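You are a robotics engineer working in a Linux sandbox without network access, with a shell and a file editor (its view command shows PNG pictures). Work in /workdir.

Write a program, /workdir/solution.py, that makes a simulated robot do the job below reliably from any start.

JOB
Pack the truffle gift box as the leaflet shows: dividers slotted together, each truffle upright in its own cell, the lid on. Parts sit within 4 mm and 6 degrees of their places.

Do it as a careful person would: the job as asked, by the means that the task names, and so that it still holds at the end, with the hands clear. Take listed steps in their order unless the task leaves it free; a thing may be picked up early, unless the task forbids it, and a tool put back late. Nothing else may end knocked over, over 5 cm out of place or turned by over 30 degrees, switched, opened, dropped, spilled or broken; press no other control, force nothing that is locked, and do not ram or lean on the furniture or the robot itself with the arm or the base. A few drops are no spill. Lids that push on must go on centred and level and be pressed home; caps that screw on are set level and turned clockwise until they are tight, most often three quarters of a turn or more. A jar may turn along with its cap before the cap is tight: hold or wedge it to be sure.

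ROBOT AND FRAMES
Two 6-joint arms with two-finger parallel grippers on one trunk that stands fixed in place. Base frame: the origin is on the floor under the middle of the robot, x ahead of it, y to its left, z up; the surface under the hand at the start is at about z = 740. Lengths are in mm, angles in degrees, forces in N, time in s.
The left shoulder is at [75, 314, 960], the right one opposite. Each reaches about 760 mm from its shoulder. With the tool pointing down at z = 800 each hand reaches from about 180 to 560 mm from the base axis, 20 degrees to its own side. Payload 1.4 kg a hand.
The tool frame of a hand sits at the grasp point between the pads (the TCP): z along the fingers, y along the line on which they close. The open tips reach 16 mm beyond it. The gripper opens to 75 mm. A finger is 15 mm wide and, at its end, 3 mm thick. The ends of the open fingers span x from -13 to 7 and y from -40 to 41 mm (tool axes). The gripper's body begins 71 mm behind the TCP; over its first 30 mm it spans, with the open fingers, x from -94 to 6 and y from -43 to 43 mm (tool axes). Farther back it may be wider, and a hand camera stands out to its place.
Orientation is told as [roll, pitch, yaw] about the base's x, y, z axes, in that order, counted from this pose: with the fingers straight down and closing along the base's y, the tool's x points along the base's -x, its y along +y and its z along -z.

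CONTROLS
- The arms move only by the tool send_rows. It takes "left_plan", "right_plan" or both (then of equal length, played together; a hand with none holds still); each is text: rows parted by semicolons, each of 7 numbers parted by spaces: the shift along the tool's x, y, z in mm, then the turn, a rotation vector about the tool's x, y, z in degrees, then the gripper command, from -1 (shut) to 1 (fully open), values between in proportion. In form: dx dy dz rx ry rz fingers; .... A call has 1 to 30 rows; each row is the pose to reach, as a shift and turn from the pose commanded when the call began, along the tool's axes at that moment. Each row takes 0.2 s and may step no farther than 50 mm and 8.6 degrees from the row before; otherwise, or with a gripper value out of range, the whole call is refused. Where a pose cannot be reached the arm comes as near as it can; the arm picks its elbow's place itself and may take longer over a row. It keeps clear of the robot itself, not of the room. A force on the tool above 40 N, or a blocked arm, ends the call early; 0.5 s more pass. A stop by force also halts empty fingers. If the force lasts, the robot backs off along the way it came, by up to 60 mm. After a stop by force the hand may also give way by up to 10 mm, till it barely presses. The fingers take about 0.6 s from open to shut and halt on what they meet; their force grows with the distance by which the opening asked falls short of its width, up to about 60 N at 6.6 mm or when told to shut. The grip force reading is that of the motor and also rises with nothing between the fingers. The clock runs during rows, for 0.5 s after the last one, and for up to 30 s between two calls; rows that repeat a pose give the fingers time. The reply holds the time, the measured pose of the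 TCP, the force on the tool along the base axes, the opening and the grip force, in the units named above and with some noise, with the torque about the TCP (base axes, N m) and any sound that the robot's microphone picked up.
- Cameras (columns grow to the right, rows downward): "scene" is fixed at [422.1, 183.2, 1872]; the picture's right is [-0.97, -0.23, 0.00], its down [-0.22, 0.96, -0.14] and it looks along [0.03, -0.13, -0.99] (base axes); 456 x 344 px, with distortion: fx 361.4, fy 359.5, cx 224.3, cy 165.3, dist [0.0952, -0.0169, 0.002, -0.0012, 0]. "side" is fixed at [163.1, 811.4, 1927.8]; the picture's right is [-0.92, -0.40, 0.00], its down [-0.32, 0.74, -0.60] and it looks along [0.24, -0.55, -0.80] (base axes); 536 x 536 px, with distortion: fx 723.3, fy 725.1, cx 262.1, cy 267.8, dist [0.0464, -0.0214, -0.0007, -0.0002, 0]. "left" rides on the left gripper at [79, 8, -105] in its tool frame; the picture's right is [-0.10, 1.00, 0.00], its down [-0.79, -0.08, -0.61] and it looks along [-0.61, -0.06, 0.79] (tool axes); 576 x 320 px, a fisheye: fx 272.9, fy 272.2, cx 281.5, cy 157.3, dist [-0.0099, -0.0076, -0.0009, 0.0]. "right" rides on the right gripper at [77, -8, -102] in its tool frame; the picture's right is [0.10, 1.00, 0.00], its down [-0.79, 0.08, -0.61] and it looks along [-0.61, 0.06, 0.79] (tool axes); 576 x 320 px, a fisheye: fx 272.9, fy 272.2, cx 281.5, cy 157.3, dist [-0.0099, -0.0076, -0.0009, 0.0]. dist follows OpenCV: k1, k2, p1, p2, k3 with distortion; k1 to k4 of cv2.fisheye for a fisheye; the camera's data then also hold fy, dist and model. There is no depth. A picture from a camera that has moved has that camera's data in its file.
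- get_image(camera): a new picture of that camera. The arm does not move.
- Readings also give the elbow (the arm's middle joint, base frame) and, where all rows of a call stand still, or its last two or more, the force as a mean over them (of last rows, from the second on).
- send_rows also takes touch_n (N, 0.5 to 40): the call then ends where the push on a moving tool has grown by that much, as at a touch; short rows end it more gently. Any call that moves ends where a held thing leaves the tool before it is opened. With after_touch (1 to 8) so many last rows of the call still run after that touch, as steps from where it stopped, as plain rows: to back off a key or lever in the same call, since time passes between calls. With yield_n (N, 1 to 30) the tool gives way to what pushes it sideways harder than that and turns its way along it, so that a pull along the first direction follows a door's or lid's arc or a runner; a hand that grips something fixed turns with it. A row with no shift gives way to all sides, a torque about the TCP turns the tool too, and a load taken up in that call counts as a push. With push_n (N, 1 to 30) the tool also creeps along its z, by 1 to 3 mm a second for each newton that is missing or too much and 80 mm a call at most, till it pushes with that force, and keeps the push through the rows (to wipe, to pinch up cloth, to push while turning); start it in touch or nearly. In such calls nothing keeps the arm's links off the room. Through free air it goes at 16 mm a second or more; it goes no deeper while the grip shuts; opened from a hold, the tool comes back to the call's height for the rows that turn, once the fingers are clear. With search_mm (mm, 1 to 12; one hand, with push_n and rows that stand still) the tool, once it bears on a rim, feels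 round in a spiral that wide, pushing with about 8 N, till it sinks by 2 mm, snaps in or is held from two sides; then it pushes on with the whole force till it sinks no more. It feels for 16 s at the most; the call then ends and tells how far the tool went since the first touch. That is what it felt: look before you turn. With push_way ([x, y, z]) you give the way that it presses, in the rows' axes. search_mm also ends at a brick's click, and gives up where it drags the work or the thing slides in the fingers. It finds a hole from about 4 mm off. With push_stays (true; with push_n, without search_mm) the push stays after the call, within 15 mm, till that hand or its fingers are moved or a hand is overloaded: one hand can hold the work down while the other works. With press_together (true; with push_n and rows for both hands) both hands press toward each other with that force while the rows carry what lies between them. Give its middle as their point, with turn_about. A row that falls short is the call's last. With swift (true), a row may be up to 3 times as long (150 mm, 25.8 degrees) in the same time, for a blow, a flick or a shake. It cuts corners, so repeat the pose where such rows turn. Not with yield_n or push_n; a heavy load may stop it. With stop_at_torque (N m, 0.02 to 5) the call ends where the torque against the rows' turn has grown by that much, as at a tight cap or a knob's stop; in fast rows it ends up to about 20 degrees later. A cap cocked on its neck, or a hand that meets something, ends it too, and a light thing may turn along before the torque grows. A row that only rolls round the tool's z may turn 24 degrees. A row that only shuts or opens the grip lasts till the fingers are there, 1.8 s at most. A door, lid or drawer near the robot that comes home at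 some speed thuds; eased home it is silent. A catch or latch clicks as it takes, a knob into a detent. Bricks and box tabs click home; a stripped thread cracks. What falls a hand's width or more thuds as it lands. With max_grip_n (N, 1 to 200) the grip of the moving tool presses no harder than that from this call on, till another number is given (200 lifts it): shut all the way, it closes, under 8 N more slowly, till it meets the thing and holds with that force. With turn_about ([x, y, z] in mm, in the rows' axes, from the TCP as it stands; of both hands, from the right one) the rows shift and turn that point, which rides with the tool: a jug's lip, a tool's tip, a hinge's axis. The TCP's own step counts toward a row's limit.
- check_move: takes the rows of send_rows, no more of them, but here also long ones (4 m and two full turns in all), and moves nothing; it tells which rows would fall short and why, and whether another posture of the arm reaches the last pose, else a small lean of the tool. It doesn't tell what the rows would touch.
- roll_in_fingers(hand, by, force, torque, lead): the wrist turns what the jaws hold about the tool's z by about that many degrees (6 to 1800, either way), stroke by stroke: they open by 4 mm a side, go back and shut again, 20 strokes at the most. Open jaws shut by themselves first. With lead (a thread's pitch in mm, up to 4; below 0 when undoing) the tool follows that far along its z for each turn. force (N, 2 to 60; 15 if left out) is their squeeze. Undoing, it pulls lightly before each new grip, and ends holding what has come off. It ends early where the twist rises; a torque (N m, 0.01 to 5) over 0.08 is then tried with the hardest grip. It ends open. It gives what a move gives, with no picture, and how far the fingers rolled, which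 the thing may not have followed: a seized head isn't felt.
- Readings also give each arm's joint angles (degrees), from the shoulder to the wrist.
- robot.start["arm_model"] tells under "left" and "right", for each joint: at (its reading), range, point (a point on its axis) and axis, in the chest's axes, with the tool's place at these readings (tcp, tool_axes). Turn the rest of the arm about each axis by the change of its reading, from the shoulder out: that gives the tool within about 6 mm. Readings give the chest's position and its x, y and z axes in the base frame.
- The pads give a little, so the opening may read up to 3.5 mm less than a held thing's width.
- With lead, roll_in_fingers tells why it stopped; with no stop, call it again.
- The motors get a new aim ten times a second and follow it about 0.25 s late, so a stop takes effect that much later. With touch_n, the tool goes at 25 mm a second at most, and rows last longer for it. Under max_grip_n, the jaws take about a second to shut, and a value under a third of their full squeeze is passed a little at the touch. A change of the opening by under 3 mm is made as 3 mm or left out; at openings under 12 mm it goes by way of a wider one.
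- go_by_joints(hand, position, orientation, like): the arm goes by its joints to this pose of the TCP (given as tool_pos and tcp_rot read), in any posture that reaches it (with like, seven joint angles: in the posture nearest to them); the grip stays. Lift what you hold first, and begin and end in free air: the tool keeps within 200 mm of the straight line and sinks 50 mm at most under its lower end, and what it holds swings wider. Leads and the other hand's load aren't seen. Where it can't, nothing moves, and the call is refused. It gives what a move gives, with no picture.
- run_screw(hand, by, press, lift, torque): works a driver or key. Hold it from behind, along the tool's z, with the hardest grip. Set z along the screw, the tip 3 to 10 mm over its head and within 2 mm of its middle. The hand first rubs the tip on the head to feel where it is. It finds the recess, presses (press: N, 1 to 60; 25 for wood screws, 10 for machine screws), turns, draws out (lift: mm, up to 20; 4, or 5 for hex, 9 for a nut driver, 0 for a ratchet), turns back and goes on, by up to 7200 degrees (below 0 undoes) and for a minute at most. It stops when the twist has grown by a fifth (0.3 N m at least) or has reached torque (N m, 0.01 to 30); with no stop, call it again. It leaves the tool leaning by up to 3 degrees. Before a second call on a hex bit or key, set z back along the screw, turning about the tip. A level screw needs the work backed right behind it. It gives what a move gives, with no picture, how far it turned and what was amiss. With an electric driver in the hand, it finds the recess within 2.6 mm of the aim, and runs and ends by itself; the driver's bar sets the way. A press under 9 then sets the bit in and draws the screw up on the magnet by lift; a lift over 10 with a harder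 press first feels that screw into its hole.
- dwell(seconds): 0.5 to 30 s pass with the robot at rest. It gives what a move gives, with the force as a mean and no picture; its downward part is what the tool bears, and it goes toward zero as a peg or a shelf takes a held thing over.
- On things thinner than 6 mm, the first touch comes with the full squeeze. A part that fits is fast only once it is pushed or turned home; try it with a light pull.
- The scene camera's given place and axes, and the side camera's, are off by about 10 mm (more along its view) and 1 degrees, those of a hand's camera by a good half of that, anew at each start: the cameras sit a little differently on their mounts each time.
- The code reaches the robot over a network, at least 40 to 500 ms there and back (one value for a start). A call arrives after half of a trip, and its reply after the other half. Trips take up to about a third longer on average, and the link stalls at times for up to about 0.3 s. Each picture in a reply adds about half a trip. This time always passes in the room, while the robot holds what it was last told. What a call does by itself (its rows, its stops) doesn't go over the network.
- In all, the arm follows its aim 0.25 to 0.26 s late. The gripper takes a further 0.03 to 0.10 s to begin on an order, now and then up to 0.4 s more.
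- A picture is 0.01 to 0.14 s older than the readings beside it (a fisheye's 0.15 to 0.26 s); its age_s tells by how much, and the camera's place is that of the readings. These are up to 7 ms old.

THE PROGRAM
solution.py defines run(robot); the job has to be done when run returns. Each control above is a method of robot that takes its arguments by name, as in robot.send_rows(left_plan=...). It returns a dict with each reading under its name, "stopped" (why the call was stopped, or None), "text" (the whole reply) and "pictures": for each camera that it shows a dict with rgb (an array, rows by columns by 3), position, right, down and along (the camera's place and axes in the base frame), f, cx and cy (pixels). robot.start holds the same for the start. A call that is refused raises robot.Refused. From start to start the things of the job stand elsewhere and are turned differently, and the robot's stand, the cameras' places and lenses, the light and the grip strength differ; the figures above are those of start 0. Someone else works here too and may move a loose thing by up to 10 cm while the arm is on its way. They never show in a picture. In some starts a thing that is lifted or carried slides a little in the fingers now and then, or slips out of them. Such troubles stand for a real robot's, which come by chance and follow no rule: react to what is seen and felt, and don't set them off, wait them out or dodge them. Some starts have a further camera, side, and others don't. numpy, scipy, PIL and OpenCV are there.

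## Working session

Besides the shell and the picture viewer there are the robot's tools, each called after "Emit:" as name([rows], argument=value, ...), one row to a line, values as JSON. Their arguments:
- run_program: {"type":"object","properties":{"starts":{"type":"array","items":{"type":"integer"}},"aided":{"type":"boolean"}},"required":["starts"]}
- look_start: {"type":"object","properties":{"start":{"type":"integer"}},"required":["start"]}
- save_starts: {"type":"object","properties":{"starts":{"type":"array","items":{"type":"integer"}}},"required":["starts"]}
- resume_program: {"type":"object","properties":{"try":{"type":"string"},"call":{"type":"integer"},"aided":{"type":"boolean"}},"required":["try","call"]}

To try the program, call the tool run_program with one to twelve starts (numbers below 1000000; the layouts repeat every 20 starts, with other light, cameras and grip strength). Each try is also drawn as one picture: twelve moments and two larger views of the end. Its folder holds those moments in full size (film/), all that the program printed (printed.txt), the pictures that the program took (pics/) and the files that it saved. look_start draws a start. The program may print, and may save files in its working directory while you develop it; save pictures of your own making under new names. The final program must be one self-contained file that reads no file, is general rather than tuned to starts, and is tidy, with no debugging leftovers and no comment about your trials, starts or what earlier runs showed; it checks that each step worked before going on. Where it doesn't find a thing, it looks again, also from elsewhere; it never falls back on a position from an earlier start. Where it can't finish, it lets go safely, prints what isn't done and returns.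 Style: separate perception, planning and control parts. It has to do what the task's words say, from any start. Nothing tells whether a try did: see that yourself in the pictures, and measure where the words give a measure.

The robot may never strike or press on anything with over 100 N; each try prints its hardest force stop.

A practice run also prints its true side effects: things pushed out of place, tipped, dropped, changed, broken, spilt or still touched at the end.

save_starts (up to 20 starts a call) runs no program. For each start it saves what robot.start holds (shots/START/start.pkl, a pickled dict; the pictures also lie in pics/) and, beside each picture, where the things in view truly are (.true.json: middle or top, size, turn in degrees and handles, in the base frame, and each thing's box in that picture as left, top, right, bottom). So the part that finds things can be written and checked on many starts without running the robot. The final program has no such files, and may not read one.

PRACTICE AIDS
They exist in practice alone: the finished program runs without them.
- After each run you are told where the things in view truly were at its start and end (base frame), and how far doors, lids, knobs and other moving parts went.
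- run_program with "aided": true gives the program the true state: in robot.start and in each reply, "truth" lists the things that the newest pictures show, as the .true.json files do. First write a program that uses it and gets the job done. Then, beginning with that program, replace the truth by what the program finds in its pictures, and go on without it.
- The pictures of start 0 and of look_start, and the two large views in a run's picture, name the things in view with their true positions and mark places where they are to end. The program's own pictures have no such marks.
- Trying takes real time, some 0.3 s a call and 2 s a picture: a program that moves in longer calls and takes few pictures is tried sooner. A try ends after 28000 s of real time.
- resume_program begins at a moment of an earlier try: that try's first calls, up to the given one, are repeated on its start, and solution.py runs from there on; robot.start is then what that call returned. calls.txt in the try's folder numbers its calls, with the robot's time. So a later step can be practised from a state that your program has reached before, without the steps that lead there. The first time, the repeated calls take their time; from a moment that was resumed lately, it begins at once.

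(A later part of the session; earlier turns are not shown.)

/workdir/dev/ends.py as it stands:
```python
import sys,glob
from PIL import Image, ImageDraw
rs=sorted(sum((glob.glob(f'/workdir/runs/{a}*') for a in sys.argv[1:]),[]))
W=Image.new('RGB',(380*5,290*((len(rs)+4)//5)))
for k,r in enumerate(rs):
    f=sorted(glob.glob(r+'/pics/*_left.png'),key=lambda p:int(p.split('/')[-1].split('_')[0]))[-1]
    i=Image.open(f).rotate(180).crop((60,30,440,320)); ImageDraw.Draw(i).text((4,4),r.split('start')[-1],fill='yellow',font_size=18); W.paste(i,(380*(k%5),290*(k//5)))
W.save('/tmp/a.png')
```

View /tmp/a.png

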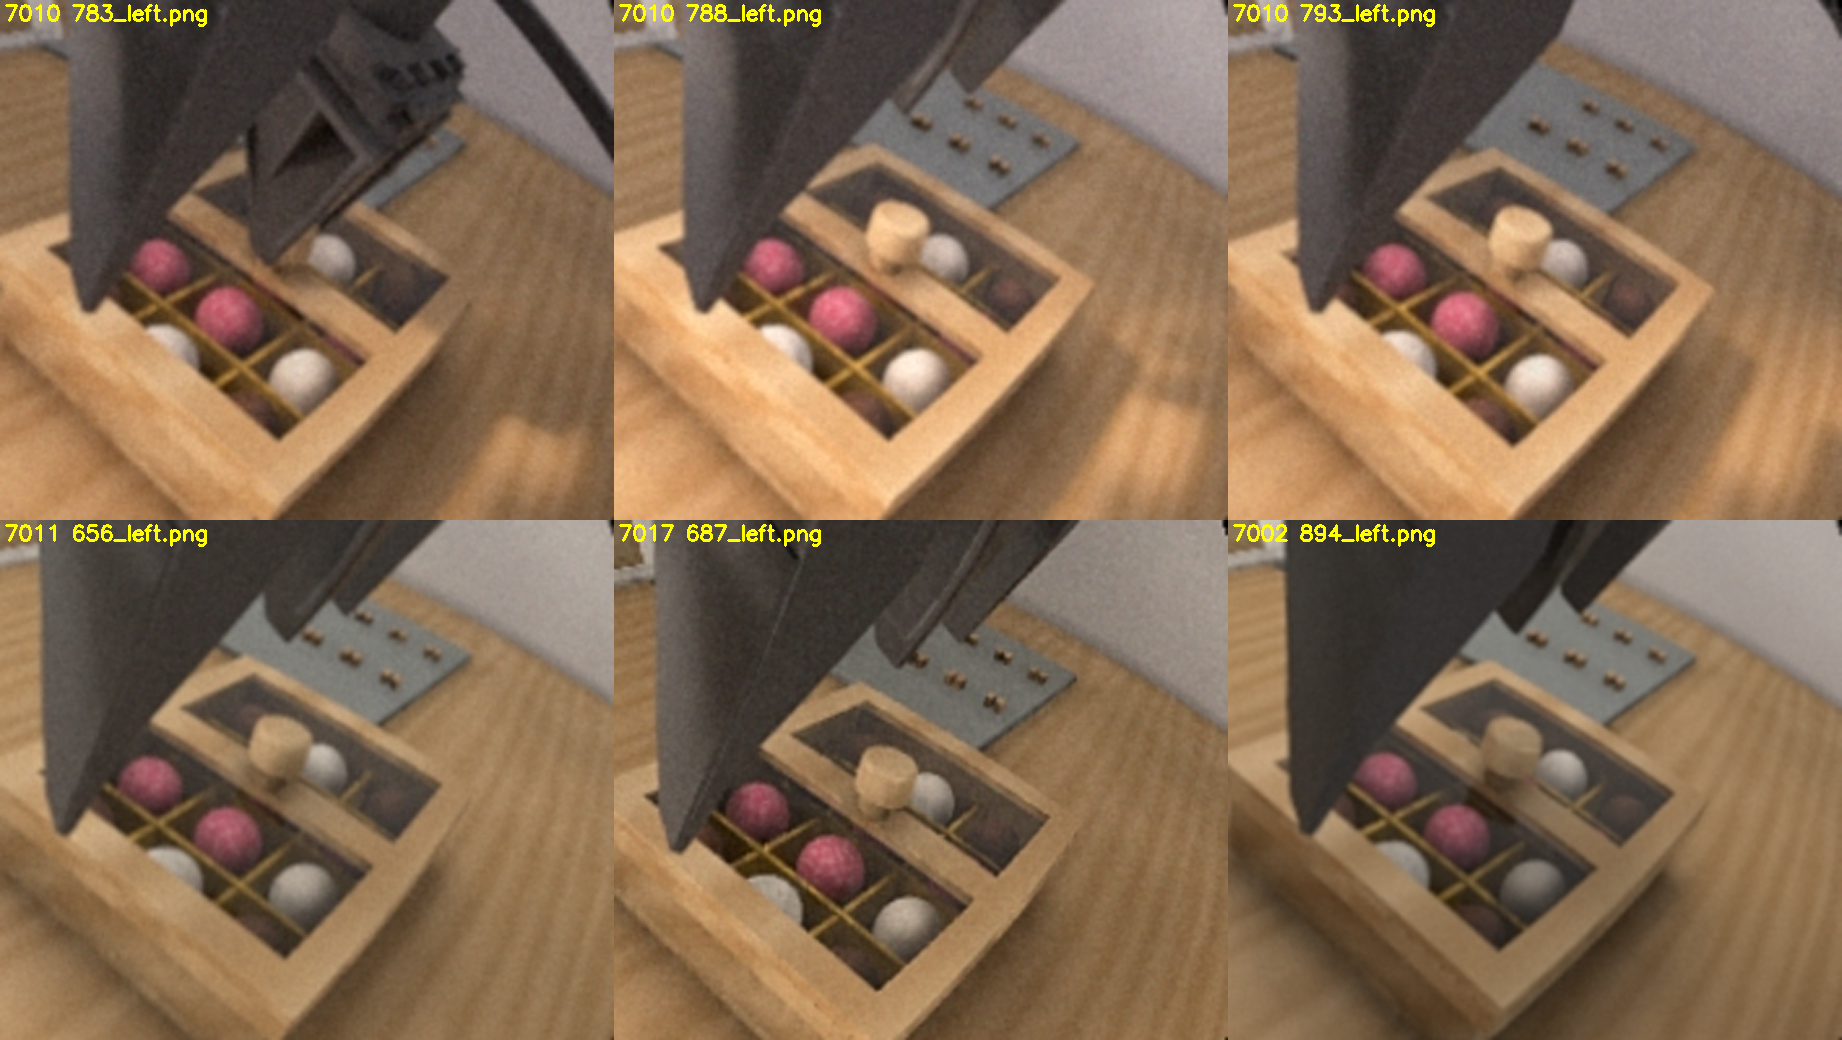

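Emit:
run_program(starts=[81240,81343,81446,81549,81652,81755,81858,81961,82064,82167])

```text
start 81240: the program ran to its end; ended at 961 s after 671 calls; force stops 0; side effects: none; picture: runs/082_start81240/film.png
truly, at the start (base frame, mm): gift box middle [569.0, -40.0, 759.0], turned -92.0 degrees; long divider middle [658.0, 350.0, 759.0], turned -90.0 degrees; long divider middle [698.0, 350.0, 759.0], turned -90.0 degrees; short divider middle [448.0, -275.0, 759.0], turned -90.0 degrees; short divider middle [483.0, -275.0, 759.0], turned -90.0 degrees; short divider middle [518.0, -275.0, 759.0], turned -90.0 degrees; carob truffle middle [468.0, 437.0, 763.0], turned -90.0 degrees; carob truffle middle [468.0, 379.0, 763.0], turned -90.0 degrees; carob truffle middle [468.0, 321.0, 763.0], turned -90.0 degrees; carob truffle middle [468.0, 263.0, 763.0], turned -90.0 degrees; coconut truffle middle [528.0, 437.0, 763.0], turned -90.0 degrees; coconut truffle middle [528.0, 379.0, 763.0], turned -90.0 degrees; coconut truffle middle [528.0, 321.0, 763.0], turned -90.0 degrees; coconut truffle middle [528.0, 263.0, 763.0], turned -90.0 degrees; raspberry truffle middle [588.0, 437.0, 763.0], turned -90.0 degrees; raspberry truffle middle [588.0, 379.0, 763.0], turned -90.0 degrees
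truly, at the end (base frame, mm): gift box middle [414.0, 23.0, 759.0], turned -87.0 degrees; long divider middle [435.0, 24.0, 756.0], turned -87.0 degrees; long divider middle [393.0, 22.0, 756.0], turned -87.0 degrees; short divider middle [415.0, 23.0, 756.0], turned -178.0 degrees; short divider middle [416.0, -19.0, 756.0], turned -176.0 degrees; short divider middle [412.0, 65.0, 756.0], turned -177.0 degrees; carob truffle middle [370.0, 84.0, 760.0], turned -113.0 degrees; carob truffle middle [376.0, -43.0, 760.0], turned -105.0 degrees; carob truffle middle [452.0, 89.0, 760.0], turned -91.0 degrees; carob truffle middle [459.0, -38.0, 760.0], turned -79.0 degrees; coconut truffle middle [372.0, 42.0, 760.0], turned -108.0 degrees; coconut truffle middle [456.0, 4.0, 760.0], turned -101.0 degrees; coconut truffle middle [411.0, 85.0, 760.0], turned 179.0 degrees; coconut truffle middle [417.0, -40.0, 760.0], turned -170.0 degrees; raspberry truffle middle [374.0, 1.0, 760.0], turned -104.0 degrees; raspberry truffle middle [455.0, 46.0, 760.0], turned -99.0 degrees

start 81343: the program ran to its end; ended at 1209 s after 672 calls; force stops 0; side effects: none; picture: runs/082_start81343/film.png
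truly, at the start (base frame, mm): gift box middle [548.0, 41.0, 759.0], turned -105.0 degrees; long divider middle [658.0, 350.0, 759.0], turned -90.0 degrees; long divider middle [698.0, 350.0, 759.0], turned -90.0 degrees; short divider middle [448.0, -275.0, 759.0], turned -90.0 degrees; short divider middle [483.0, -275.0, 759.0], turned -90.0 degrees; short divider middle [518.0, -275.0, 759.0], turned -90.0 degrees; carob truffle middle [468.0, 437.0, 763.0], turned -90.0 degrees; carob truffle middle [468.0, 379.0, 763.0], turned -90.0 degrees; carob truffle middle [468.0, 321.0, 763.0], turned -90.0 degrees; carob truffle middle [468.0, 263.0, 763.0], turned -90.0 degrees; coconut truffle middle [528.0, 437.0, 763.0], turned -90.0 degrees; coconut truffle middle [528.0, 379.0, 763.0], turned -90.0 degrees; coconut truffle middle [528.0, 321.0, 763.0], turned -90.0 degrees; coconut truffle middle [528.0, 263.0, 763.0], turned -90.0 degrees; raspberry truffle middle [588.0, 437.0, 763.0], turned -90.0 degrees; raspberry truffle middle [588.0, 379.0, 763.0], turned -90.0 degrees
truly, at the end (base frame, mm): gift box middle [405.0, 13.0, 759.0], turned -88.0 degrees; long divider middle [384.0, 12.0, 756.0], turned -88.0 degrees; long divider middle [426.0, 14.0, 756.0], turned -88.0 degrees; short divider middle [405.0, 13.0, 756.0], turned -178.0 degrees; short divider middle [403.0, 55.0, 756.0], turned -178.0 degrees; short divider middle [406.0, -29.0, 756.0], turned -177.0 degrees; carob truffle middle [449.0, -48.0, 760.0], turned -117.0 degrees; carob truffle middle [446.0, 78.0, 760.0], turned -106.0 degrees; carob truffle middle [366.0, -50.0, 760.0], turned -94.0 degrees; carob truffle middle [363.0, 74.0, 760.0], turned -84.0 degrees; coconut truffle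 middle [448.0, -5.0, 760.0], turned -111.0 degrees; coconut truffle middle [363.0, 33.0, 760.0], turned -103.0 degrees; coconut truffle middle [407.0, -49.0, 760.0], turned 176.0 degrees; coconut truffle middle [403.0, 75.0, 760.0], turned -173.0 degrees; raspberry truffle middle [446.0, 36.0, 760.0], turned -108.0 degrees; raspberry truffle middle [364.0, -10.0, 760.0], turned -102.0 degrees

start 81446: the program ran to its end; ended at 1059 s after 632 calls; force stops 0; side effects: none; picture: runs/082_start81446/film.png
truly, at the start (base frame, mm): gift box middle [566.0, -10.0, 759.0], turned -113.0 degrees; long divider middle [658.0, 350.0, 759.0], turned -90.0 degrees; long divider middle [698.0, 350.0, 759.0], turned -90.0 degrees; short divider middle [448.0, -275.0, 759.0], turned -90.0 degrees; short divider middle [483.0, -275.0, 759.0], turned -90.0 degrees; short divider middle [518.0, -275.0, 759.0], turned -90.0 degrees; carob truffle middle [468.0, 437.0, 763.0], turned -90.0 degrees; carob truffle middle [468.0, 379.0, 763.0], turned -90.0 degrees; carob truffle middle [468.0, 321.0, 763.0], turned -90.0 degrees; carob truffle middle [468.0, 263.0, 763.0], turned -90.0 degrees; coconut truffle middle [528.0, 437.0, 763.0], turned -90.0 degrees; coconut truffle middle [528.0, 379.0, 763.0], turned -90.0 degrees; coconut truffle middle [528.0, 321.0, 763.0], turned -90.0 degrees; coconut truffle middle [528.0, 263.0, 763.0], turned -90.0 degrees; raspberry truffle middle [588.0, 437.0, 763.0], turned -90.0 degrees; raspberry truffle middle [588.0, 379.0, 763.0], turned -90.0 degrees
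truly, at the end (base frame, mm): gift box middle [409.0, 7.0, 759.0], turned -87.0 degrees; long divider middle [388.0, 6.0, 756.0], turned -87.0 degrees; long divider middle [430.0, 9.0, 756.0], turned -87.0 degrees; short divider middle [410.0, 7.0, 756.0], turned -177.0 degrees; short divider middle [407.0, 50.0, 756.0], turned -177.0 degrees; short divider middle [411.0, -35.0, 756.0], turned -175.0 degrees; carob truffle middle [454.0, -53.0, 760.0], turned -118.0 degrees; carob truffle middle [448.0, 72.0, 760.0], turned -108.0 degrees; carob truffle middle [373.0, -59.0, 760.0], turned -97.0 degrees; carob truffle middle [364.0, 68.0, 760.0], turned -88.0 degrees; coconut truffle middle [451.0, -10.0, 760.0], turned -113.0 degrees; coconut truffle middle [366.0, 27.0, 760.0], turned -103.0 degrees; coconut truffle middle [413.0, -55.0, 760.0], turned 174.0 degrees; coconut truffle middle [406.0, 70.0, 760.0], turned -175.0 degrees; raspberry truffle middle [451.0, 31.0, 760.0], turned -109.0 degrees; raspberry truffle middle [369.0, -16.0, 760.0], turned -102.0 degrees

start 81549: the program ran to its end; ended at 983 s after 671 calls; force stops 0; side effects: none; picture: runs/082_start81549/film.png
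truly, at the start (base frame, mm): gift box middle [569.0, 27.0, 759.0], turned -61.0 degrees; long divider middle [658.0, 350.0, 759.0], turned -90.0 degrees; long divider middle [698.0, 350.0, 759.0], turned -90.0 degrees; short divider middle [448.0, -275.0, 759.0], turned -90.0 degrees; short divider middle [483.0, -275.0, 759.0], turned -90.0 degrees; short divider middle [518.0, -275.0, 759.0], turned -90.0 degrees; carob truffle middle [468.0, 437.0, 763.0], turned -90.0 degrees; carob truffle middle [468.0, 379.0, 763.0], turned -90.0 degrees; carob truffle middle [468.0, 321.0, 763.0], turned -90.0 degrees; carob truffle middle [468.0, 263.0, 763.0], turned -90.0 degrees; coconut truffle middle [528.0, 437.0, 763.0], turned -90.0 degrees; coconut truffle middle [528.0, 379.0, 763.0], turned -90.0 degrees; coconut truffle middle [528.0, 321.0, 763.0], turned -90.0 degrees; coconut truffle middle [528.0, 263.0, 763.0], turned -90.0 degrees; raspberry truffle middle [588.0, 437.0, 763.0], turned -90.0 degrees; raspberry truffle middle [588.0, 379.0, 763.0], turned -90.0 degrees
truly, at the end (base frame, mm): gift box middle [405.0, 2.0, 759.0], turned -90.0 degrees; long divider middle [426.0, 3.0, 756.0], turned -90.0 degrees; long divider middle [384.0, 3.0, 756.0], turned -90.0 degrees; short divider middle [405.0, 2.0, 756.0], turned 179.0 degrees; short divider middle [406.0, -40.0, 756.0], turned -180.0 degrees; short divider middle [405.0, 45.0, 756.0], turned -179.0 degrees; carob truffle middle [363.0, 65.0, 760.0], turned -115.0 degrees; carob truffle middle [364.0, -62.0, 760.0], turned -104.0 degrees; carob truffle middle [447.0, 66.0, 760.0], turned -93.0 degrees; carob truffle middle [448.0, -60.0, 760.0], turned -82.0 degrees; coconut truffle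 middle [364.0, 23.0, 760.0], turned -110.0 degrees; coconut truffle middle [449.0, -19.0, 760.0], turned -102.0 degrees; coconut truffle middle [404.0, 65.0, 760.0], turned 178.0 degrees; coconut truffle middle [405.0, -62.0, 760.0], turned -173.0 degrees; raspberry truffle middle [363.0, -17.0, 760.0], turned -107.0 degrees; raspberry truffle middle [446.0, 24.0, 760.0], turned -100.0 degrees
Trouble (place a raspberry truffle): the left arm was stopped: stopped in row 15 (left hand): the held thing left the tool; the commanded pose is now the measured one

start 81652: the program ran to its end; ended at 1005 s after 646 calls; force stops 0; side effects: none; picture: runs/082_start81652/film.png
truly, at the start (base frame, mm): gift box middle [570.0, 30.0, 759.0], turned -72.0 degrees; long divider middle [658.0, 350.0, 759.0], turned -90.0 degrees; long divider middle [698.0, 350.0, 759.0], turned -90.0 degrees; short divider middle [448.0, -275.0, 759.0], turned -90.0 degrees; short divider middle [483.0, -275.0, 759.0], turned -90.0 degrees; short divider middle [518.0, -275.0, 759.0], turned -90.0 degrees; carob truffle middle [468.0, 437.0, 763.0], turned -90.0 degrees; carob truffle middle [468.0, 379.0, 763.0], turned -90.0 degrees; carob truffle middle [468.0, 321.0, 763.0], turned -90.0 degrees; carob truffle middle [468.0, 263.0, 763.0], turned -90.0 degrees; coconut truffle middle [528.0, 437.0, 763.0], turned -90.0 degrees; coconut truffle middle [528.0, 379.0, 763.0], turned -90.0 degrees; coconut truffle middle [528.0, 321.0, 763.0], turned -90.0 degrees; coconut truffle middle [528.0, 263.0, 763.0], turned -90.0 degrees; raspberry truffle middle [588.0, 437.0, 763.0], turned -90.0 degrees; raspberry truffle middle [588.0, 379.0, 763.0], turned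 -90.0 degrees
truly, at the end (base frame, mm): gift box middle [413.0, 15.0, 759.0], turned -87.0 degrees; long divider middle [434.0, 16.0, 756.0], turned -87.0 degrees; long divider middle [392.0, 13.0, 756.0], turned -87.0 degrees; short divider middle [413.0, 15.0, 756.0], turned -177.0 degrees; short divider middle [415.0, -28.0, 756.0], turned -176.0 degrees; short divider middle [411.0, 57.0, 756.0], turned -177.0 degrees; carob truffle middle [369.0, 75.0, 760.0], turned -115.0 degrees; carob truffle middle [375.0, -49.0, 760.0], turned -105.0 degrees; carob truffle middle [451.0, 81.0, 760.0], turned -93.0 degrees; carob truffle middle [458.0, -47.0, 760.0], turned -80.0 degrees; coconut truffle middle [371.0, 34.0, 760.0], turned -109.0 degrees; coconut truffle middle [457.0, -3.0, 760.0], turned -102.0 degrees; coconut truffle middle [411.0, 76.0, 760.0], turned 178.0 degrees; coconut truffle middle [417.0, -48.0, 760.0], turned -173.0 degrees; raspberry truffle middle [373.0, -8.0, 760.0], turned -107.0 degrees; raspberry truffle middle [454.0, 38.0, 760.0], turned -100.0 degrees

start 81755: the program ran to its end; ended at 1045 s after 677 calls; force stops 0; side effects: none; picture: runs/082_start81755/film.png
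truly, at the start (base frame, mm): gift box middle [576.0, 33.0, 759.0], turned -86.0 degrees; long divider middle [658.0, 350.0, 759.0], turned -90.0 degrees; long divider middle [698.0, 350.0, 759.0], turned -90.0 degrees; short divider middle [448.0, -275.0, 759.0], turned -90.0 degrees; short divider middle [483.0, -275.0, 759.0], turned -90.0 degrees; short divider middle [518.0, -275.0, 759.0], turned -90.0 degrees; carob truffle middle [468.0, 437.0, 763.0], turned -90.0 degrees; carob truffle middle [468.0, 379.0, 763.0], turned -90.0 degrees; carob truffle middle [468.0, 321.0, 763.0], turned -90.0 degrees; carob truffle middle [468.0, 263.0, 763.0], turned -90.0 degrees; coconut truffle middle [528.0, 437.0, 763.0], turned -90.0 degrees; coconut truffle middle [528.0, 379.0, 763.0], turned -90.0 degrees; coconut truffle middle [528.0, 321.0, 763.0], turned -90.0 degrees; coconut truffle middle [528.0, 263.0, 763.0], turned -90.0 degrees; raspberry truffle middle [588.0, 437.0, 763.0], turned -90.0 degrees; raspberry truffle middle [588.0, 379.0, 763.0], turned -90.0 degrees
truly, at the end (base frame, mm): gift box middle [408.0, 17.0, 759.0], turned -87.0 degrees; long divider middle [429.0, 18.0, 756.0], turned -87.0 degrees; long divider middle [387.0, 16.0, 756.0], turned -87.0 degrees; short divider middle [408.0, 17.0, 756.0], turned -178.0 degrees; short divider middle [410.0, -26.0, 756.0], turned -176.0 degrees; short divider middle [406.0, 59.0, 756.0], turned -177.0 degrees; carob truffle middle [363.0, 78.0, 760.0], turned -116.0 degrees; carob truffle middle [369.0, -47.0, 760.0], turned -105.0 degrees; carob truffle middle [446.0, 82.0, 760.0], turned -93.0 degrees; carob truffle middle [453.0, -45.0, 760.0], turned -81.0 degrees; coconut truffle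 middle [366.0, 36.0, 760.0], turned -111.0 degrees; coconut truffle middle [450.0, -2.0, 760.0], turned -102.0 degrees; coconut truffle middle [405.0, 79.0, 760.0], turned 177.0 degrees; coconut truffle middle [412.0, -45.0, 760.0], turned -171.0 degrees; raspberry truffle middle [367.0, -6.0, 760.0], turned -107.0 degrees; raspberry truffle middle [448.0, 40.0, 760.0], turned -100.0 degrees

start 81858: the program ran to its end; ended at 971 s after 636 calls; force stops 0; side effects: none; picture: runs/082_start81858/film.png
truly, at the start (base frame, mm): gift box middle [548.0, 24.0, 759.0], turned -110.0 degrees; long divider middle [654.0, 345.0, 759.0], turned -91.0 degrees; long divider middle [694.0, 344.0, 759.0], turned -91.0 degrees; short divider middle [448.0, -275.0, 759.0], turned -90.0 degrees; short divider middle [483.0, -275.0, 759.0], turned -90.0 degrees; short divider middle [518.0, -275.0, 759.0], turned -90.0 degrees; carob truffle middle [466.0, 436.0, 763.0], turned -91.0 degrees; carob truffle middle [465.0, 378.0, 763.0], turned -91.0 degrees; carob truffle middle [464.0, 320.0, 763.0], turned -91.0 degrees; carob truffle middle [462.0, 262.0, 763.0], turned -91.0 degrees; coconut truffle middle [526.0, 435.0, 763.0], turned -91.0 degrees; coconut truffle middle [525.0, 377.0, 763.0], turned -91.0 degrees; coconut truffle middle [524.0, 319.0, 763.0], turned -91.0 degrees; coconut truffle middle [522.0, 261.0, 763.0], turned -91.0 degrees; raspberry truffle middle [586.0, 433.0, 763.0], turned -91.0 degrees; raspberry truffle middle [585.0, 375.0, 763.0], turned -91.0 degrees
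truly, at the end (base frame, mm): gift box middle [408.0, 22.0, 759.0], turned -90.0 degrees; long divider middle [387.0, 21.0, 756.0], turned -90.0 degrees; long divider middle [429.0, 22.0, 756.0], turned -90.0 degrees; short divider middle [408.0, 22.0, 756.0], turned -178.0 degrees; short divider middle [407.0, 64.0, 756.0], turned -178.0 degrees; short divider middle [408.0, -21.0, 756.0], turned -179.0 degrees; carob truffle middle [449.0, -41.0, 760.0], turned -118.0 degrees; carob truffle middle [449.0, 85.0, 760.0], turned -107.0 degrees; carob truffle middle [368.0, -41.0, 760.0], turned -95.0 degrees; carob truffle middle [368.0, 84.0, 760.0], turned -85.0 degrees; coconut truffle middle [449.0, 1.0, 760.0], turned -113.0 degrees; coconut truffle middle [367.0, 42.0, 760.0], turned -104.0 degrees; coconut truffle middle [409.0, -42.0, 760.0], turned 177.0 degrees; coconut truffle middle [408.0, 84.0, 760.0], turned -176.0 degrees; raspberry truffle middle [449.0, 44.0, 760.0], turned -109.0 degrees; raspberry truffle middle [365.0, 0.0, 760.0], turned -103.0 degrees

start 81961: the program ran to its end; ended at 898 s after 626 calls; force stops 0; side effects: none; picture: runs/082_start81961/film.png
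truly, at the start (base frame, mm): gift box middle [564.0, -2.0, 759.0], turned -119.0 degrees; long divider middle [658.0, 350.0, 759.0], turned -90.0 degrees; long divider middle [698.0, 350.0, 759.0], turned -90.0 degrees; short divider middle [448.0, -275.0, 759.0], turned -90.0 degrees; short divider middle [483.0, -275.0, 759.0], turned -90.0 degrees; short divider middle [518.0, -275.0, 759.0], turned -90.0 degrees; carob truffle middle [468.0, 437.0, 763.0], turned -90.0 degrees; carob truffle middle [468.0, 379.0, 763.0], turned -90.0 degrees; carob truffle middle [468.0, 321.0, 763.0], turned -90.0 degrees; carob truffle middle [468.0, 263.0, 763.0], turned -90.0 degrees; coconut truffle middle [528.0, 437.0, 763.0], turned -90.0 degrees; coconut truffle middle [528.0, 379.0, 763.0], turned -90.0 degrees; coconut truffle middle [528.0, 321.0, 763.0], turned -90.0 degrees; coconut truffle middle [528.0, 263.0, 763.0], turned -90.0 degrees; raspberry truffle middle [588.0, 437.0, 763.0], turned -90.0 degrees; raspberry truffle middle [588.0, 379.0, 763.0], turned -90.0 degrees
truly, at the end (base frame, mm): gift box middle [407.0, 10.0, 759.0], turned -89.0 degrees; long divider middle [386.0, 10.0, 756.0], turned -89.0 degrees; long divider middle [428.0, 11.0, 756.0], turned -89.0 degrees; short divider middle [407.0, 10.0, 756.0], turned -180.0 degrees; short divider middle [406.0, 52.0, 756.0], turned -178.0 degrees; short divider middle [408.0, -32.0, 756.0], turned -178.0 degrees; carob truffle middle [450.0, -52.0, 760.0], turned -119.0 degrees; carob truffle middle [448.0, 73.0, 760.0], turned -109.0 degrees; carob truffle middle [367.0, -53.0, 760.0], turned -96.0 degrees; carob truffle middle [366.0, 72.0, 760.0], turned -86.0 degrees; coconut truffle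 middle [449.0, -9.0, 760.0], turned -114.0 degrees; coconut truffle middle [366.0, 29.0, 760.0], turned -104.0 degrees; coconut truffle middle [408.0, -53.0, 760.0], turned 174.0 degrees; coconut truffle middle [407.0, 71.0, 760.0], turned -175.0 degrees; raspberry truffle middle [448.0, 33.0, 760.0], turned -110.0 degrees; raspberry truffle middle [365.0, -11.0, 760.0], turned -103.0 degrees

start 82064: the program ran to its end; ended at 1248 s after 696 calls; force stops 0; side effects: none; picture: runs/082_start82064/film.png
truly, at the start (base frame, mm): gift box middle [569.0, 76.0, 759.0], turned -87.0 degrees; long divider middle [658.0, 350.0, 759.0], turned -90.0 degrees; long divider middle [698.0, 350.0, 759.0], turned -90.0 degrees; short divider middle [448.0, -275.0, 759.0], turned -90.0 degrees; short divider middle [483.0, -275.0, 759.0], turned -90.0 degrees; short divider middle [518.0, -275.0, 759.0], turned -90.0 degrees; carob truffle middle [468.0, 437.0, 763.0], turned -90.0 degrees; carob truffle middle [468.0, 379.0, 763.0], turned -90.0 degrees; carob truffle middle [468.0, 321.0, 763.0], turned -90.0 degrees; carob truffle middle [468.0, 263.0, 763.0], turned -90.0 degrees; coconut truffle middle [528.0, 437.0, 763.0], turned -90.0 degrees; coconut truffle middle [528.0, 379.0, 763.0], turned -90.0 degrees; coconut truffle middle [528.0, 321.0, 763.0], turned -90.0 degrees; coconut truffle middle [528.0, 263.0, 763.0], turned -90.0 degrees; raspberry truffle middle [588.0, 437.0, 763.0], turned -90.0 degrees; raspberry truffle middle [588.0, 379.0, 763.0], turned -90.0 degrees
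truly, at the end (base frame, mm): gift box middle [422.0, 22.0, 759.0], turned -85.0 degrees; long divider middle [443.0, 24.0, 756.0], turned -85.0 degrees; long divider middle [401.0, 20.0, 756.0], turned -85.0 degrees; short divider middle [422.0, 22.0, 756.0], turned -176.0 degrees; short divider middle [426.0, -20.0, 756.0], turned -175.0 degrees; short divider middle [419.0, 64.0, 756.0], turned -175.0 degrees; carob truffle middle [375.0, 80.0, 760.0], turned -115.0 degrees; carob truffle middle [387.0, -44.0, 760.0], turned -103.0 degrees; carob truffle middle [458.0, 90.0, 760.0], turned -91.0 degrees; carob truffle middle [471.0, -37.0, 760.0], turned -79.0 degrees; coconut truffle middle [379.0, 40.0, 760.0], turned -109.0 degrees; coconut truffle middle [466.0, 4.0, 760.0], turned -100.0 degrees; coconut truffle middle [417.0, 83.0, 760.0], turned 180.0 degrees; coconut truffle middle [428.0, -42.0, 760.0], turned -170.0 degrees; raspberry truffle middle [381.0, -1.0, 760.0], turned -106.0 degrees; raspberry truffle middle [462.0, 48.0, 760.0], turned -100.0 degrees

start 82167: the program ran to its end; ended at 352 s after 200 calls; force stops 0; side effects: none; picture: runs/082_start82167/film.png
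truly, at the start (base frame, mm): gift box middle [568.0, -18.0, 759.0], turned -79.0 degrees; long divider middle [658.0, 350.0, 759.0], turned -90.0 degrees; long divider middle [698.0, 350.0, 759.0], turned -90.0 degrees; short divider middle [448.0, -275.0, 759.0], turned -90.0 degrees; short divider middle [483.0, -275.0, 759.0], turned -90.0 degrees; short divider middle [518.0, -275.0, 759.0], turned -90.0 degrees; carob truffle middle [468.0, 437.0, 763.0], turned -90.0 degrees; carob truffle middle [468.0, 379.0, 763.0], turned -90.0 degrees; carob truffle middle [468.0, 321.0, 763.0], turned -90.0 degrees; carob truffle middle [468.0, 263.0, 763.0], turned -90.0 degrees; coconut truffle middle [528.0, 437.0, 763.0], turned -90.0 degrees; coconut truffle middle [528.0, 379.0, 763.0], turned -90.0 degrees; coconut truffle middle [528.0, 321.0, 763.0], turned -90.0 degrees; coconut truffle middle [528.0, 263.0, 763.0], turned -90.0 degrees; raspberry truffle middle [588.0, 437.0, 763.0], turned -90.0 degrees; raspberry truffle middle [588.0, 379.0, 763.0], turned -90.0 degrees
truly, at the end (base frame, mm): gift box middle [409.0, 12.0, 759.0], turned -87.0 degrees; long divider middle [431.0, 13.0, 756.0], turned -87.0 degrees; long divider middle [547.0, 314.0, 749.0], turned -91.0 degrees; short divider middle [448.0, -275.0, 759.0], turned -90.0 degrees; short divider middle [483.0, -275.0, 759.0], turned -90.0 degrees; short divider middle [518.0, -275.0, 759.0], turned -90.0 degrees; carob truffle middle [343.0, 436.0, 763.0], turned -92.0 degrees; carob truffle middle [341.0, 378.0, 763.0], turned -92.0 degrees; carob truffle middle [339.0, 320.0, 763.0], turned -91.0 degrees; carob truffle middle [338.0, 262.0, 763.0], turned -91.0 degrees; coconut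 truffle middle [402.0, 434.0, 763.0], turned -92.0 degrees; coconut truffle middle [401.0, 376.0, 763.0], turned -92.0 degrees; coconut truffle middle [399.0, 318.0, 763.0], turned -91.0 degrees; coconut truffle middle [398.0, 260.0, 763.0], turned -91.0 degrees; raspberry truffle middle [462.0, 433.0, 763.0], turned -92.0 degrees; raspberry truffle middle [461.0, 375.0, 763.0], turned -92.0 degrees
Trouble (place a long divider): the left arm was stopped: stopped in row 4 (left hand): the held thing left the tool; the commanded pose is now the measured one
Trouble (place a long divider): the left arm was stopped: stopped in row 3 (left hand): the held thing left the tool; the commanded pose is now the measured one
Trouble (place a long divider): can't get at the lost long divider
Trouble (place a long divider): can't get at the lost long divider
Trouble (place a long divider): can't get at the lost long divider
Not done: place a long divider
Not done: place a short divider
Not done: place a short divider
Not done: place a short divider
Not done: place a carob truffle
Not done: place a carob truffle
Not done: place a carob truffle
Not done: place a carob truffle
Not done: place a coconut truffle
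Not done: place a coconut truffle
Not done: place a coconut truffle
Not done: place a coconut truffle
Not done: place a raspberry truffle
Not done: place a raspberry truffle
Not done: place a raspberry truffle
Not done: place a raspberry truffle
Not done: push the left tray back
Not done: push the right tray back
Not done: check the truffles
Not done: match the arms
Not done: put the lid on
Not done: check the truffles under the lid
```

```bash
cd /workdir && ls && ls src dev old && cmp solution.py old/final_080.py && python dev/ends.py 082
```

```text
dev
notes.txt
old
pics
runs
shots
solution.py
src
start0
dev:
base.py
bycall.py
cam.py
cardlog.py
col1.py
crop.py
dbg.py
e1.py
e10.py
e11.py
e12.py
e13.py
e14.py
e2.py
e20.py
e21.py
e22.py
e23.py
e24.py
e25.py
e26.py
e27.py
e28.py
e29.py
e3.py
e30.py
e4.py
e5.py
e6.py
e7.py
e8.py
e9.py
ed.py
endcheck.py
ends.py
final.py
fing.py
fing2.py
g1.py
g10.py
g2.py
g3.py
g4.py
g5.py
g6.py
g7.py
g8.py
g9.py
kin0.py
lib.py
meas.py
mem.py
mk.sh
mont.py
n.sh
names.py
off.py
old3.py
plot.py
reg1.py
reg2.py
reg3.py
reg4.py
shapes0.py
st0.py
st1.py
st10.py
st11.py
st2.py
st3.py
st4.py
st5.py
st6.py
st7.py
st8.py
st9.py
strip.py
sum.py
t1.py
t10.py
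t11.py
t12.py
t13.py
t14.py
t15.py
t16.py
t17.py
t18.py
t19.py
t2.py
t20.py
t21.py
t22.py
t23.py
t24.py
t25.py
t26.py
t27.py
t28.py
t29.py
t3.py
t30.py
t31.py
t32.py
t33.py
t34.py
t35.py
t36.py
t37.py
t38.py
t39.py
t4.py
t40.py
t41.py
t42.py
t43.py
t44.py
t45.py
t5.py
t6.py
t7.py
t8.py
t9.py
track.py
truth.py

old:
final_046.py
final_054.py
final_060.py
final_080.py
src_023
src_024
src_025
src_028
src_030
src_034
src_039
src_043
src_053
src_054
src_056
src_059
src_060
src_060b
src_080

src:
05_head.py
10_geom.py
20_kin.py
25_shapes.py
30_view.py
35_fit.py
40_find.py
45_eye.py
50_survey.py
55_plan.py
60_arm.py
70_skills.py
80_job.py
```

```bash
cd /workdir && cat src/55_plan.py
```

```text
# ======================================================================
# Planning
# ======================================================================

WORK_PLACE = (400.0, 10.0)
TOLERANCE = 2.6                               # a truffle that is seen farther off is centred anew
JOLTED = 3.8                                  # the same under the lid, which has to come off for it
CLEAR = BOX_SIZE[2] + 36                      # a carried card's foot above the table
HOVER = RIB_TOP + 2.5                         # the same, just before it meets a slot
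IN_CELL = 2 * TRUFFLE_RADIUS + 1.5            # an opening that frees a truffle and still fits a cell
AROUND = 45.0                                 # an opening that goes round a free-standing truffle
PINCH = 28.0                                  # an opening at which the pads hold a truffle with about 3 N
STEP = 3.0                                    # the least step that the jaws make
HOLD, SLACK = 1.8, 0.6                        # grip forces: enough for a truffle, and as good as none
GENTLE = 1.5                                  # the grip's limit where the jaws feel their way to a truffle
ASTRIDE = CARD_HEIGHT + 12                    # an opening that goes round a lying card
PITCHES = (20, 0, 38, -22)                    # the last two have the camera or the gripper's body just over the box
RELEASE = (1.2, 0.0, 5.5)                     # where a truffle is let go: high, so that the open fingers don't wedge
LID_LEAD = (-0.6, 0.8, 0.0)                   # the lid is aimed inward, since friction takes a sinking hand outward
IN_PLANE = np.array([1, 0, 1, 0, 1, 0])       # how a card can move between the pads
WINDOW = (RIB_TOP + BOX_SIZE[2]) / 2          # between the dividers' tops and the box's rim

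# Places from which to look at the box: ahead, aside, height, yaw.
INTO_CELLS = [(-20, 45, 100, -30), (-20, -45, 100, 30)]
ROUND_BOX = [(-110, -60, 150, 35), (-170, 40, 130, -15), (40, 0, 130, 0)] + INTO_CELLS
# The same for a dropped card.
ROUND_CARD = [(0, 40, 98, -35), (-40, 0, 98, 0), (0, -40, 98, 35)]
# The same for a tray. Each survey shifts them otherwise, so that the fingers hide other parts of it.
ROUND_TRAY = np.array([(-90, 50, 130, -45), (-125, 0, 130, 0), (-90, -50, 130, 45)])
SURVEY_SHIFTS = [(0, 0, 0, 0), (40, 25, 0, 0), (40, -25, 0, 0), (0, 35, 25, -10), (0, -35, 25, 10), (65, 0, 15, 0)]

# The leaflet: the parts in their order, as (kind, place in the box's frame).
PATTERN = {"carob": [(1.5, 1), (-1.5, 1), (1.5, -1), (-1.5, -1)],
           "coconut": [(1.5, 0), (-1.5, 0), (0.5, 1), (-0.5, -1)],
           "raspberry": [(0.5, 0), (-0.5, 0), (-0.5, 1), (0.5, -1)]}
DIVIDERS = ([("long divider", flat_pose(0, v * CELL, BOX_WALL, 0)) for v in (0.5, -0.5)]
            + [("short divider", flat_pose(u * CELL, 0, BOX_WALL, 90)) for u in (0, 1, -1)])
TRUFFLES = [(kind, flat_pose(u * CELL, v * CELL, BOX_WALL, 90 if v else 0)) for kind in PATTERN for u, v in PATTERN[kind]]


def parking_pose(side):
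    return tool_pose((280, 310 * side, TABLE_Z + 130))


def at_work_place(box, within, turned):
    return np.hypot(*(box.pose[:2, 3] - WORK_PLACE)) < within and abs(wrap(heading(box.pose) - 90, 180)) < turned


def bearing(arm, T):
    x, y = T[:2, 3] - arm.chain.root[:2]
    return np.degrees(np.arctan2(y, x))


def facing(T, direction):
    """The pose of a thing that is alike end for end, with its x axis as near to the direction as can be."""
    return T @ turn(z=180) if abs(wrap(heading(T) - direction)) > 90 else T


def facing_on(site, place, direction):
    return inverse(site.pose) @ facing(site.pose @ place, direction)


def tips_at(point, yaw=0.0, pitch=0.0, roll=0.0):
    """The tool pose that has its fingertips at the point."""
    return tool_pose(point, yaw, pitch, roll) @ shift(z=-FINGERTIP)


def least_lean(arm, make, most=45):
    """Of the poses make(angle), that with the least angle which the arm reaches."""
    return next((make(angle) for angle in range(0, most, 2) if arm.reaches(make(angle))), make(most))


def viewpoint(arm, T, ahead, aside, height, yaw=0.0, pitch=10.0):
    """A tool pose near this place, told as the arm faces it."""
    frame = flat_pose(*T[:2, 3], TABLE_Z, bearing(arm, T))
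    return least_lean(arm, lambda more: frame @ tool_pose((ahead, aside, height), yaw, pitch + more))


def watching_pose(arm, box):
    """Beside the box, clear of the other hand."""
    x, y = box.pose[:2, 3]
    return tool_pose((x - 10, y + 185 * arm.side, TABLE_Z + 125), -25 * arm.side, 16)


def lidding_pose(box):
    """Over the box, turned as the hand that brings the lid."""
    return facing(box.pose, 90) @ turn(z=-90) @ tool_pose((-30, 0, 105), pitch=15)


def wall_grip(arm, end, depth):
    """The tool pose that pinches the box's wall at this end, in that end's frame."""
    wall = (BOX_SIZE[0] - BOX_WALL / 2, 0, BOX_SIZE[2] - depth)
    return inverse(end) @ least_lean(arm, lambda pitch: end @ tips_at(wall, -90 * arm.side, 18 + pitch))


def card_grip(card, along=0.0, depth=9.0, pitch=0.0, roll=0.0):
    """The tool pose whose fingers straddle a standing card's top."""
    return card @ shift(along, 0, CARD_HEIGHT - depth / 2) @ tips_at((0, 0, 0), 0, pitch, roll) @ shift(z=depth / 2)


def card_pinch(shape, roll=0.0):
    """How a card is held, in its own frame: a long one with an end in view, a short one so that the fingers fit a cell."""
    along, pitch = (-24, 0) if shape is LONG_DIVIDER else (-4, 12)
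    return card_grip(np.eye(4), along, pitch=pitch, roll=roll)


def card_rest(shape, place):
    """Where a card can be stood askew in the box, to make it level in the fingers."""
    if shape is LONG_DIVIDER:
        return place @ turn(z=24)
    way = 1 if place[:2, 3] @ place[:2, 1] < 1 else -1
    return flat_pose(0, 0, BOX_WALL + CARD_HEIGHT, heading(place) + 45 * way)


def centred(held, point):
    """A thing's pose in the tool frame once the fingers have shut on this point of it."""
    return shift(y=-apply(held, point)[1]) @ held


def at_height(T, z):
    return shift(z=z - T[2, 3]) @ T


def truffle_grip(cell):
    """How a truffle is held for this cell, in its own frame: the hand leans clear of the walls."""
    u, v = cell[:2, 3]
    corner = abs(u) > CELL and abs(v) > CELL / 2
    return tips_at(Truffle.CENTRE, pitch=20, roll=9 * np.sign(cell[:2, 3] @ cell[:2, 1]) * corner) @ shift(z=2.5)


def clearance(points, parts):
    """How far the points stay above the table and off these parts, (shape, pose) each."""
    gaps = [points[..., 2].min(-1) - TABLE_Z]
    for shape, T in parts:
        local = apply(inverse(T), points)
        gaps += [np.maximum(low - local, local - high).max(-1).min(-1) for low, high in shape.blocks]
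    return np.min(gaps, 0)


def obstacles(sites, goal):
    """The sites and all on them but the truffle at the goal, which two of them may list."""
    return [(shape, T) for shape, T in parts_of(sites)
            if not isinstance(shape, Truffle) or np.linalg.norm((T - goal)[:3, 3]) > TRUFFLE_RADIUS]


def facing_arm(arm, T):
    return flat_pose(*T[:3, 3], bearing(arm, T))


def off_body(arm, points):
    """How far the low ones of these points of a hand stay off the robot's body under the shoulder."""
    low = points[points[:, 2] < TABLE_Z + 110, :2]
    return np.linalg.norm(low - (75, 314 * arm.side), axis=1).min() - 110


def is_ready(arm, tray, truffle, box):
    """Whether a truffle stands upright on the tray, with room for the hand."""
    T = facing_arm(arm, tray.pose @ truffle.place)
    points = apply(T @ stray_grip(0, 20), hand_points(AROUND))
    room = min(clearance(points, obstacles([tray, box], T)) - 1, off_body(arm, points))
    note("room", float(room), float(off_body(arm, points)))
    return truffle.shape is TRUFFLE and truffle.place[2, 3] > 1 and room > 0


def can_work(arm, T, points):
    """Whether the hand, which has these points, gets to this low pose and up from it with ease."""
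    return arm.reaches(T) and arm.reaches(shift(z=65) @ T) and off_body(arm, apply(T, points)) > 14


def stray_grip(yaw, pitch, roll=0.0):
    return tips_at(Truffle.CENTRE, yaw, pitch, roll) @ shift(z=4)


def righting_grips(arm, T, axis, parts):
    """How to take a truffle that lies at T with its top along the axis, and how to hold it when it is set down.

    The hand stands it up by changing its own pitch; what tilt is left, the cup's flat foot takes out.
    """
    def tilt_left(grip, pitch):
        return np.degrees(np.arccos(np.clip(rotate(stray_grip(0, pitch) @ inverse(grip), axis)[2], -1, 1)))

    options, points = [], hand_points(AROUND - 3)
    for yaw, pitch, roll in product(range(0, 360, 15), PITCHES, (0, -12, 12)):
        grip, away = stray_grip(yaw, pitch, roll), abs(wrap(heading(T) + yaw - bearing(arm, T)))
        if away < 110 and can_work(arm, T @ grip, points):
            left, last = min((max(tilt_left(grip, last), 15) + abs(last - 20) / 20, last) for last in PITCHES)
            room = min(clearance(apply(T @ grip, points), parts), 6)
            cost = left + away / 20 + abs(pitch - 20) / 20 + abs(roll) / 6 - 3 * room - 30 * min(room, 0)
            options.append((cost, yaw, pitch, roll, last))
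    if not options:
        raise Trouble("can't reach a stray truffle")
    _, *angles, last = min(options)
    note("righting", min(options))
    return stray_grip(*angles), stray_grip(0, last)


def meeting_place(giver, box, lean=20.0, short=0.0):
    """Where a card is passed to the other hand: beyond the box, across the giver's arm, and leaning away from it."""
    spot = shift(y=-125 * giver.side) @ box.pose
    frame = flat_pose(*spot[:2, 3], TABLE_Z + 85, bearing(giver, spot)) @ shift(-short)
    return frame @ turn(z=90 * giver.side) @ turn(x=lean * giver.side)


def edge_pinch(arm, site, card, box, parts):
    """How a lying card is taken by its edges, in its own frame, so that there is room for both hands."""
    T, meeting, options = site.pose @ card.place, meeting_place(arm, box), []
    other_hand = KDTree(apply(card_pinch(card.shape, -lean_of(meeting) / 2), hand_points(18)))
    roll = wrap(90 - lean_of(T), 180) / 2
    tips = (0, 0, -3.5 - CARD_HEIGHT / 2 * abs(np.radians(roll)))
    for along, yaw, pitch in product(np.linspace(-1, 1, 15) * (card.shape.half - 9), (0, 180), (0, 15)):
        grip = shift(along, 0, CARD_HEIGHT / 2) @ turn(x=roll - 90 * arm.side) @ tips_at(tips, yaw, pitch)
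        points = apply(grip, hand_points(ASTRIDE))
        room = min(clearance(apply(shift(z=5) @ T, points), parts), other_hand.query(points)[0].min() - 6, 5)
        if room > 0 and all(arm.reaches(place @ grip, 6) for place in (T, shift(z=60) @ T, meeting)):
            options.append((room - abs(along) / 30 - pitch / 5, grip))
    if not options:
        raise Trouble("can't get at the lost " + card.kind)
    note("edges", [(round(float(o[0]), 1), int(o[1][0, 3])) for o in options])
    return max(options, key=lambda option: option[0])[1]


def free_spot(arm, tray, grip, parts):
    """A place on the tray where the hand can set a truffle down with this grip. One survey alone may miss a truffle."""
    spots = [facing_arm(arm, tray.pose @ pose(point)) for point in tray_grid(-30)[::8, ::8].reshape(-1, 3)]
    hand = hand_points(AROUND)
    points = np.vstack([apply(grip, hand), Truffle.CENTRE + 25 * ALL_ROUND[:200:5]])
    spots = [T for T in spots if can_work(arm, T @ grip, hand)]
    if not spots:
        raise Trouble("can't reach the " + tray.name)
    others = [(shape, T) for shape, T in parts if shape is not TRAY] + [(t.shape, tray.pose @ t.place) for t in tray.earlier]
    roomiest = max(spots, key=lambda T: min(clearance(apply(T, points), others), 14) - apart(T, tray.pose) / 100)
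    return inverse(tray.pose) @ roomiest


def centring_pinch(arm, box, truffle, cell):
    """The tool pose, in the box's frame, and the opening at which the closing fingers push a truffle to its cell's middle.

    They close along the larger part of its offset, and stay as high on its top as that offset needs.
    """
    off = truffle.place[:2, 3] - cell[:2, 3]
    frame = facing_on(box, flat_pose(*cell[:3, 3], 90 if abs(off[0]) > abs(off[1]) else 0), -45 * arm.side)
    along, across = off @ frame[:2, :2]
    outward = cell[:2, 3] @ frame[:2, 1]
    roll = 5 * np.sign(outward) * (abs(outward) > 0.75 * CELL)
    half = np.clip(IN_CELL / 2 - 1 - abs(across), 9, 11.3)
    middle, height = Truffle.CENTRE + (along / 2, 0, 0), np.sqrt(TRUFFLE_RADIUS ** 2 - half ** 2)
    tool = least_lean(arm, lambda pitch: box.pose @ frame @ tips_at(middle, 0, pitch, roll) @ shift(z=-height))
    return inverse(box.pose) @ tool, 2 * half - 1.5


def lid_seat(box):
    return facing_on(box, shift(z=BOX_SIZE[2] - LID_SKIRT), 90)


def knob_grip(arm, places):
    """How the lid is held so that the arm reaches these places with it, in its own frame."""
    lid, knob = max(places, key=lambda T: apart(T, pose(arm.chain.root))), (0, 0, (KNOB_FOOT + KNOB_TOP) / 2)
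    return inverse(lid) @ least_lean(arm, lambda pitch: lid @ tips_at(knob, -90, pitch) @ shift(z=9))
```

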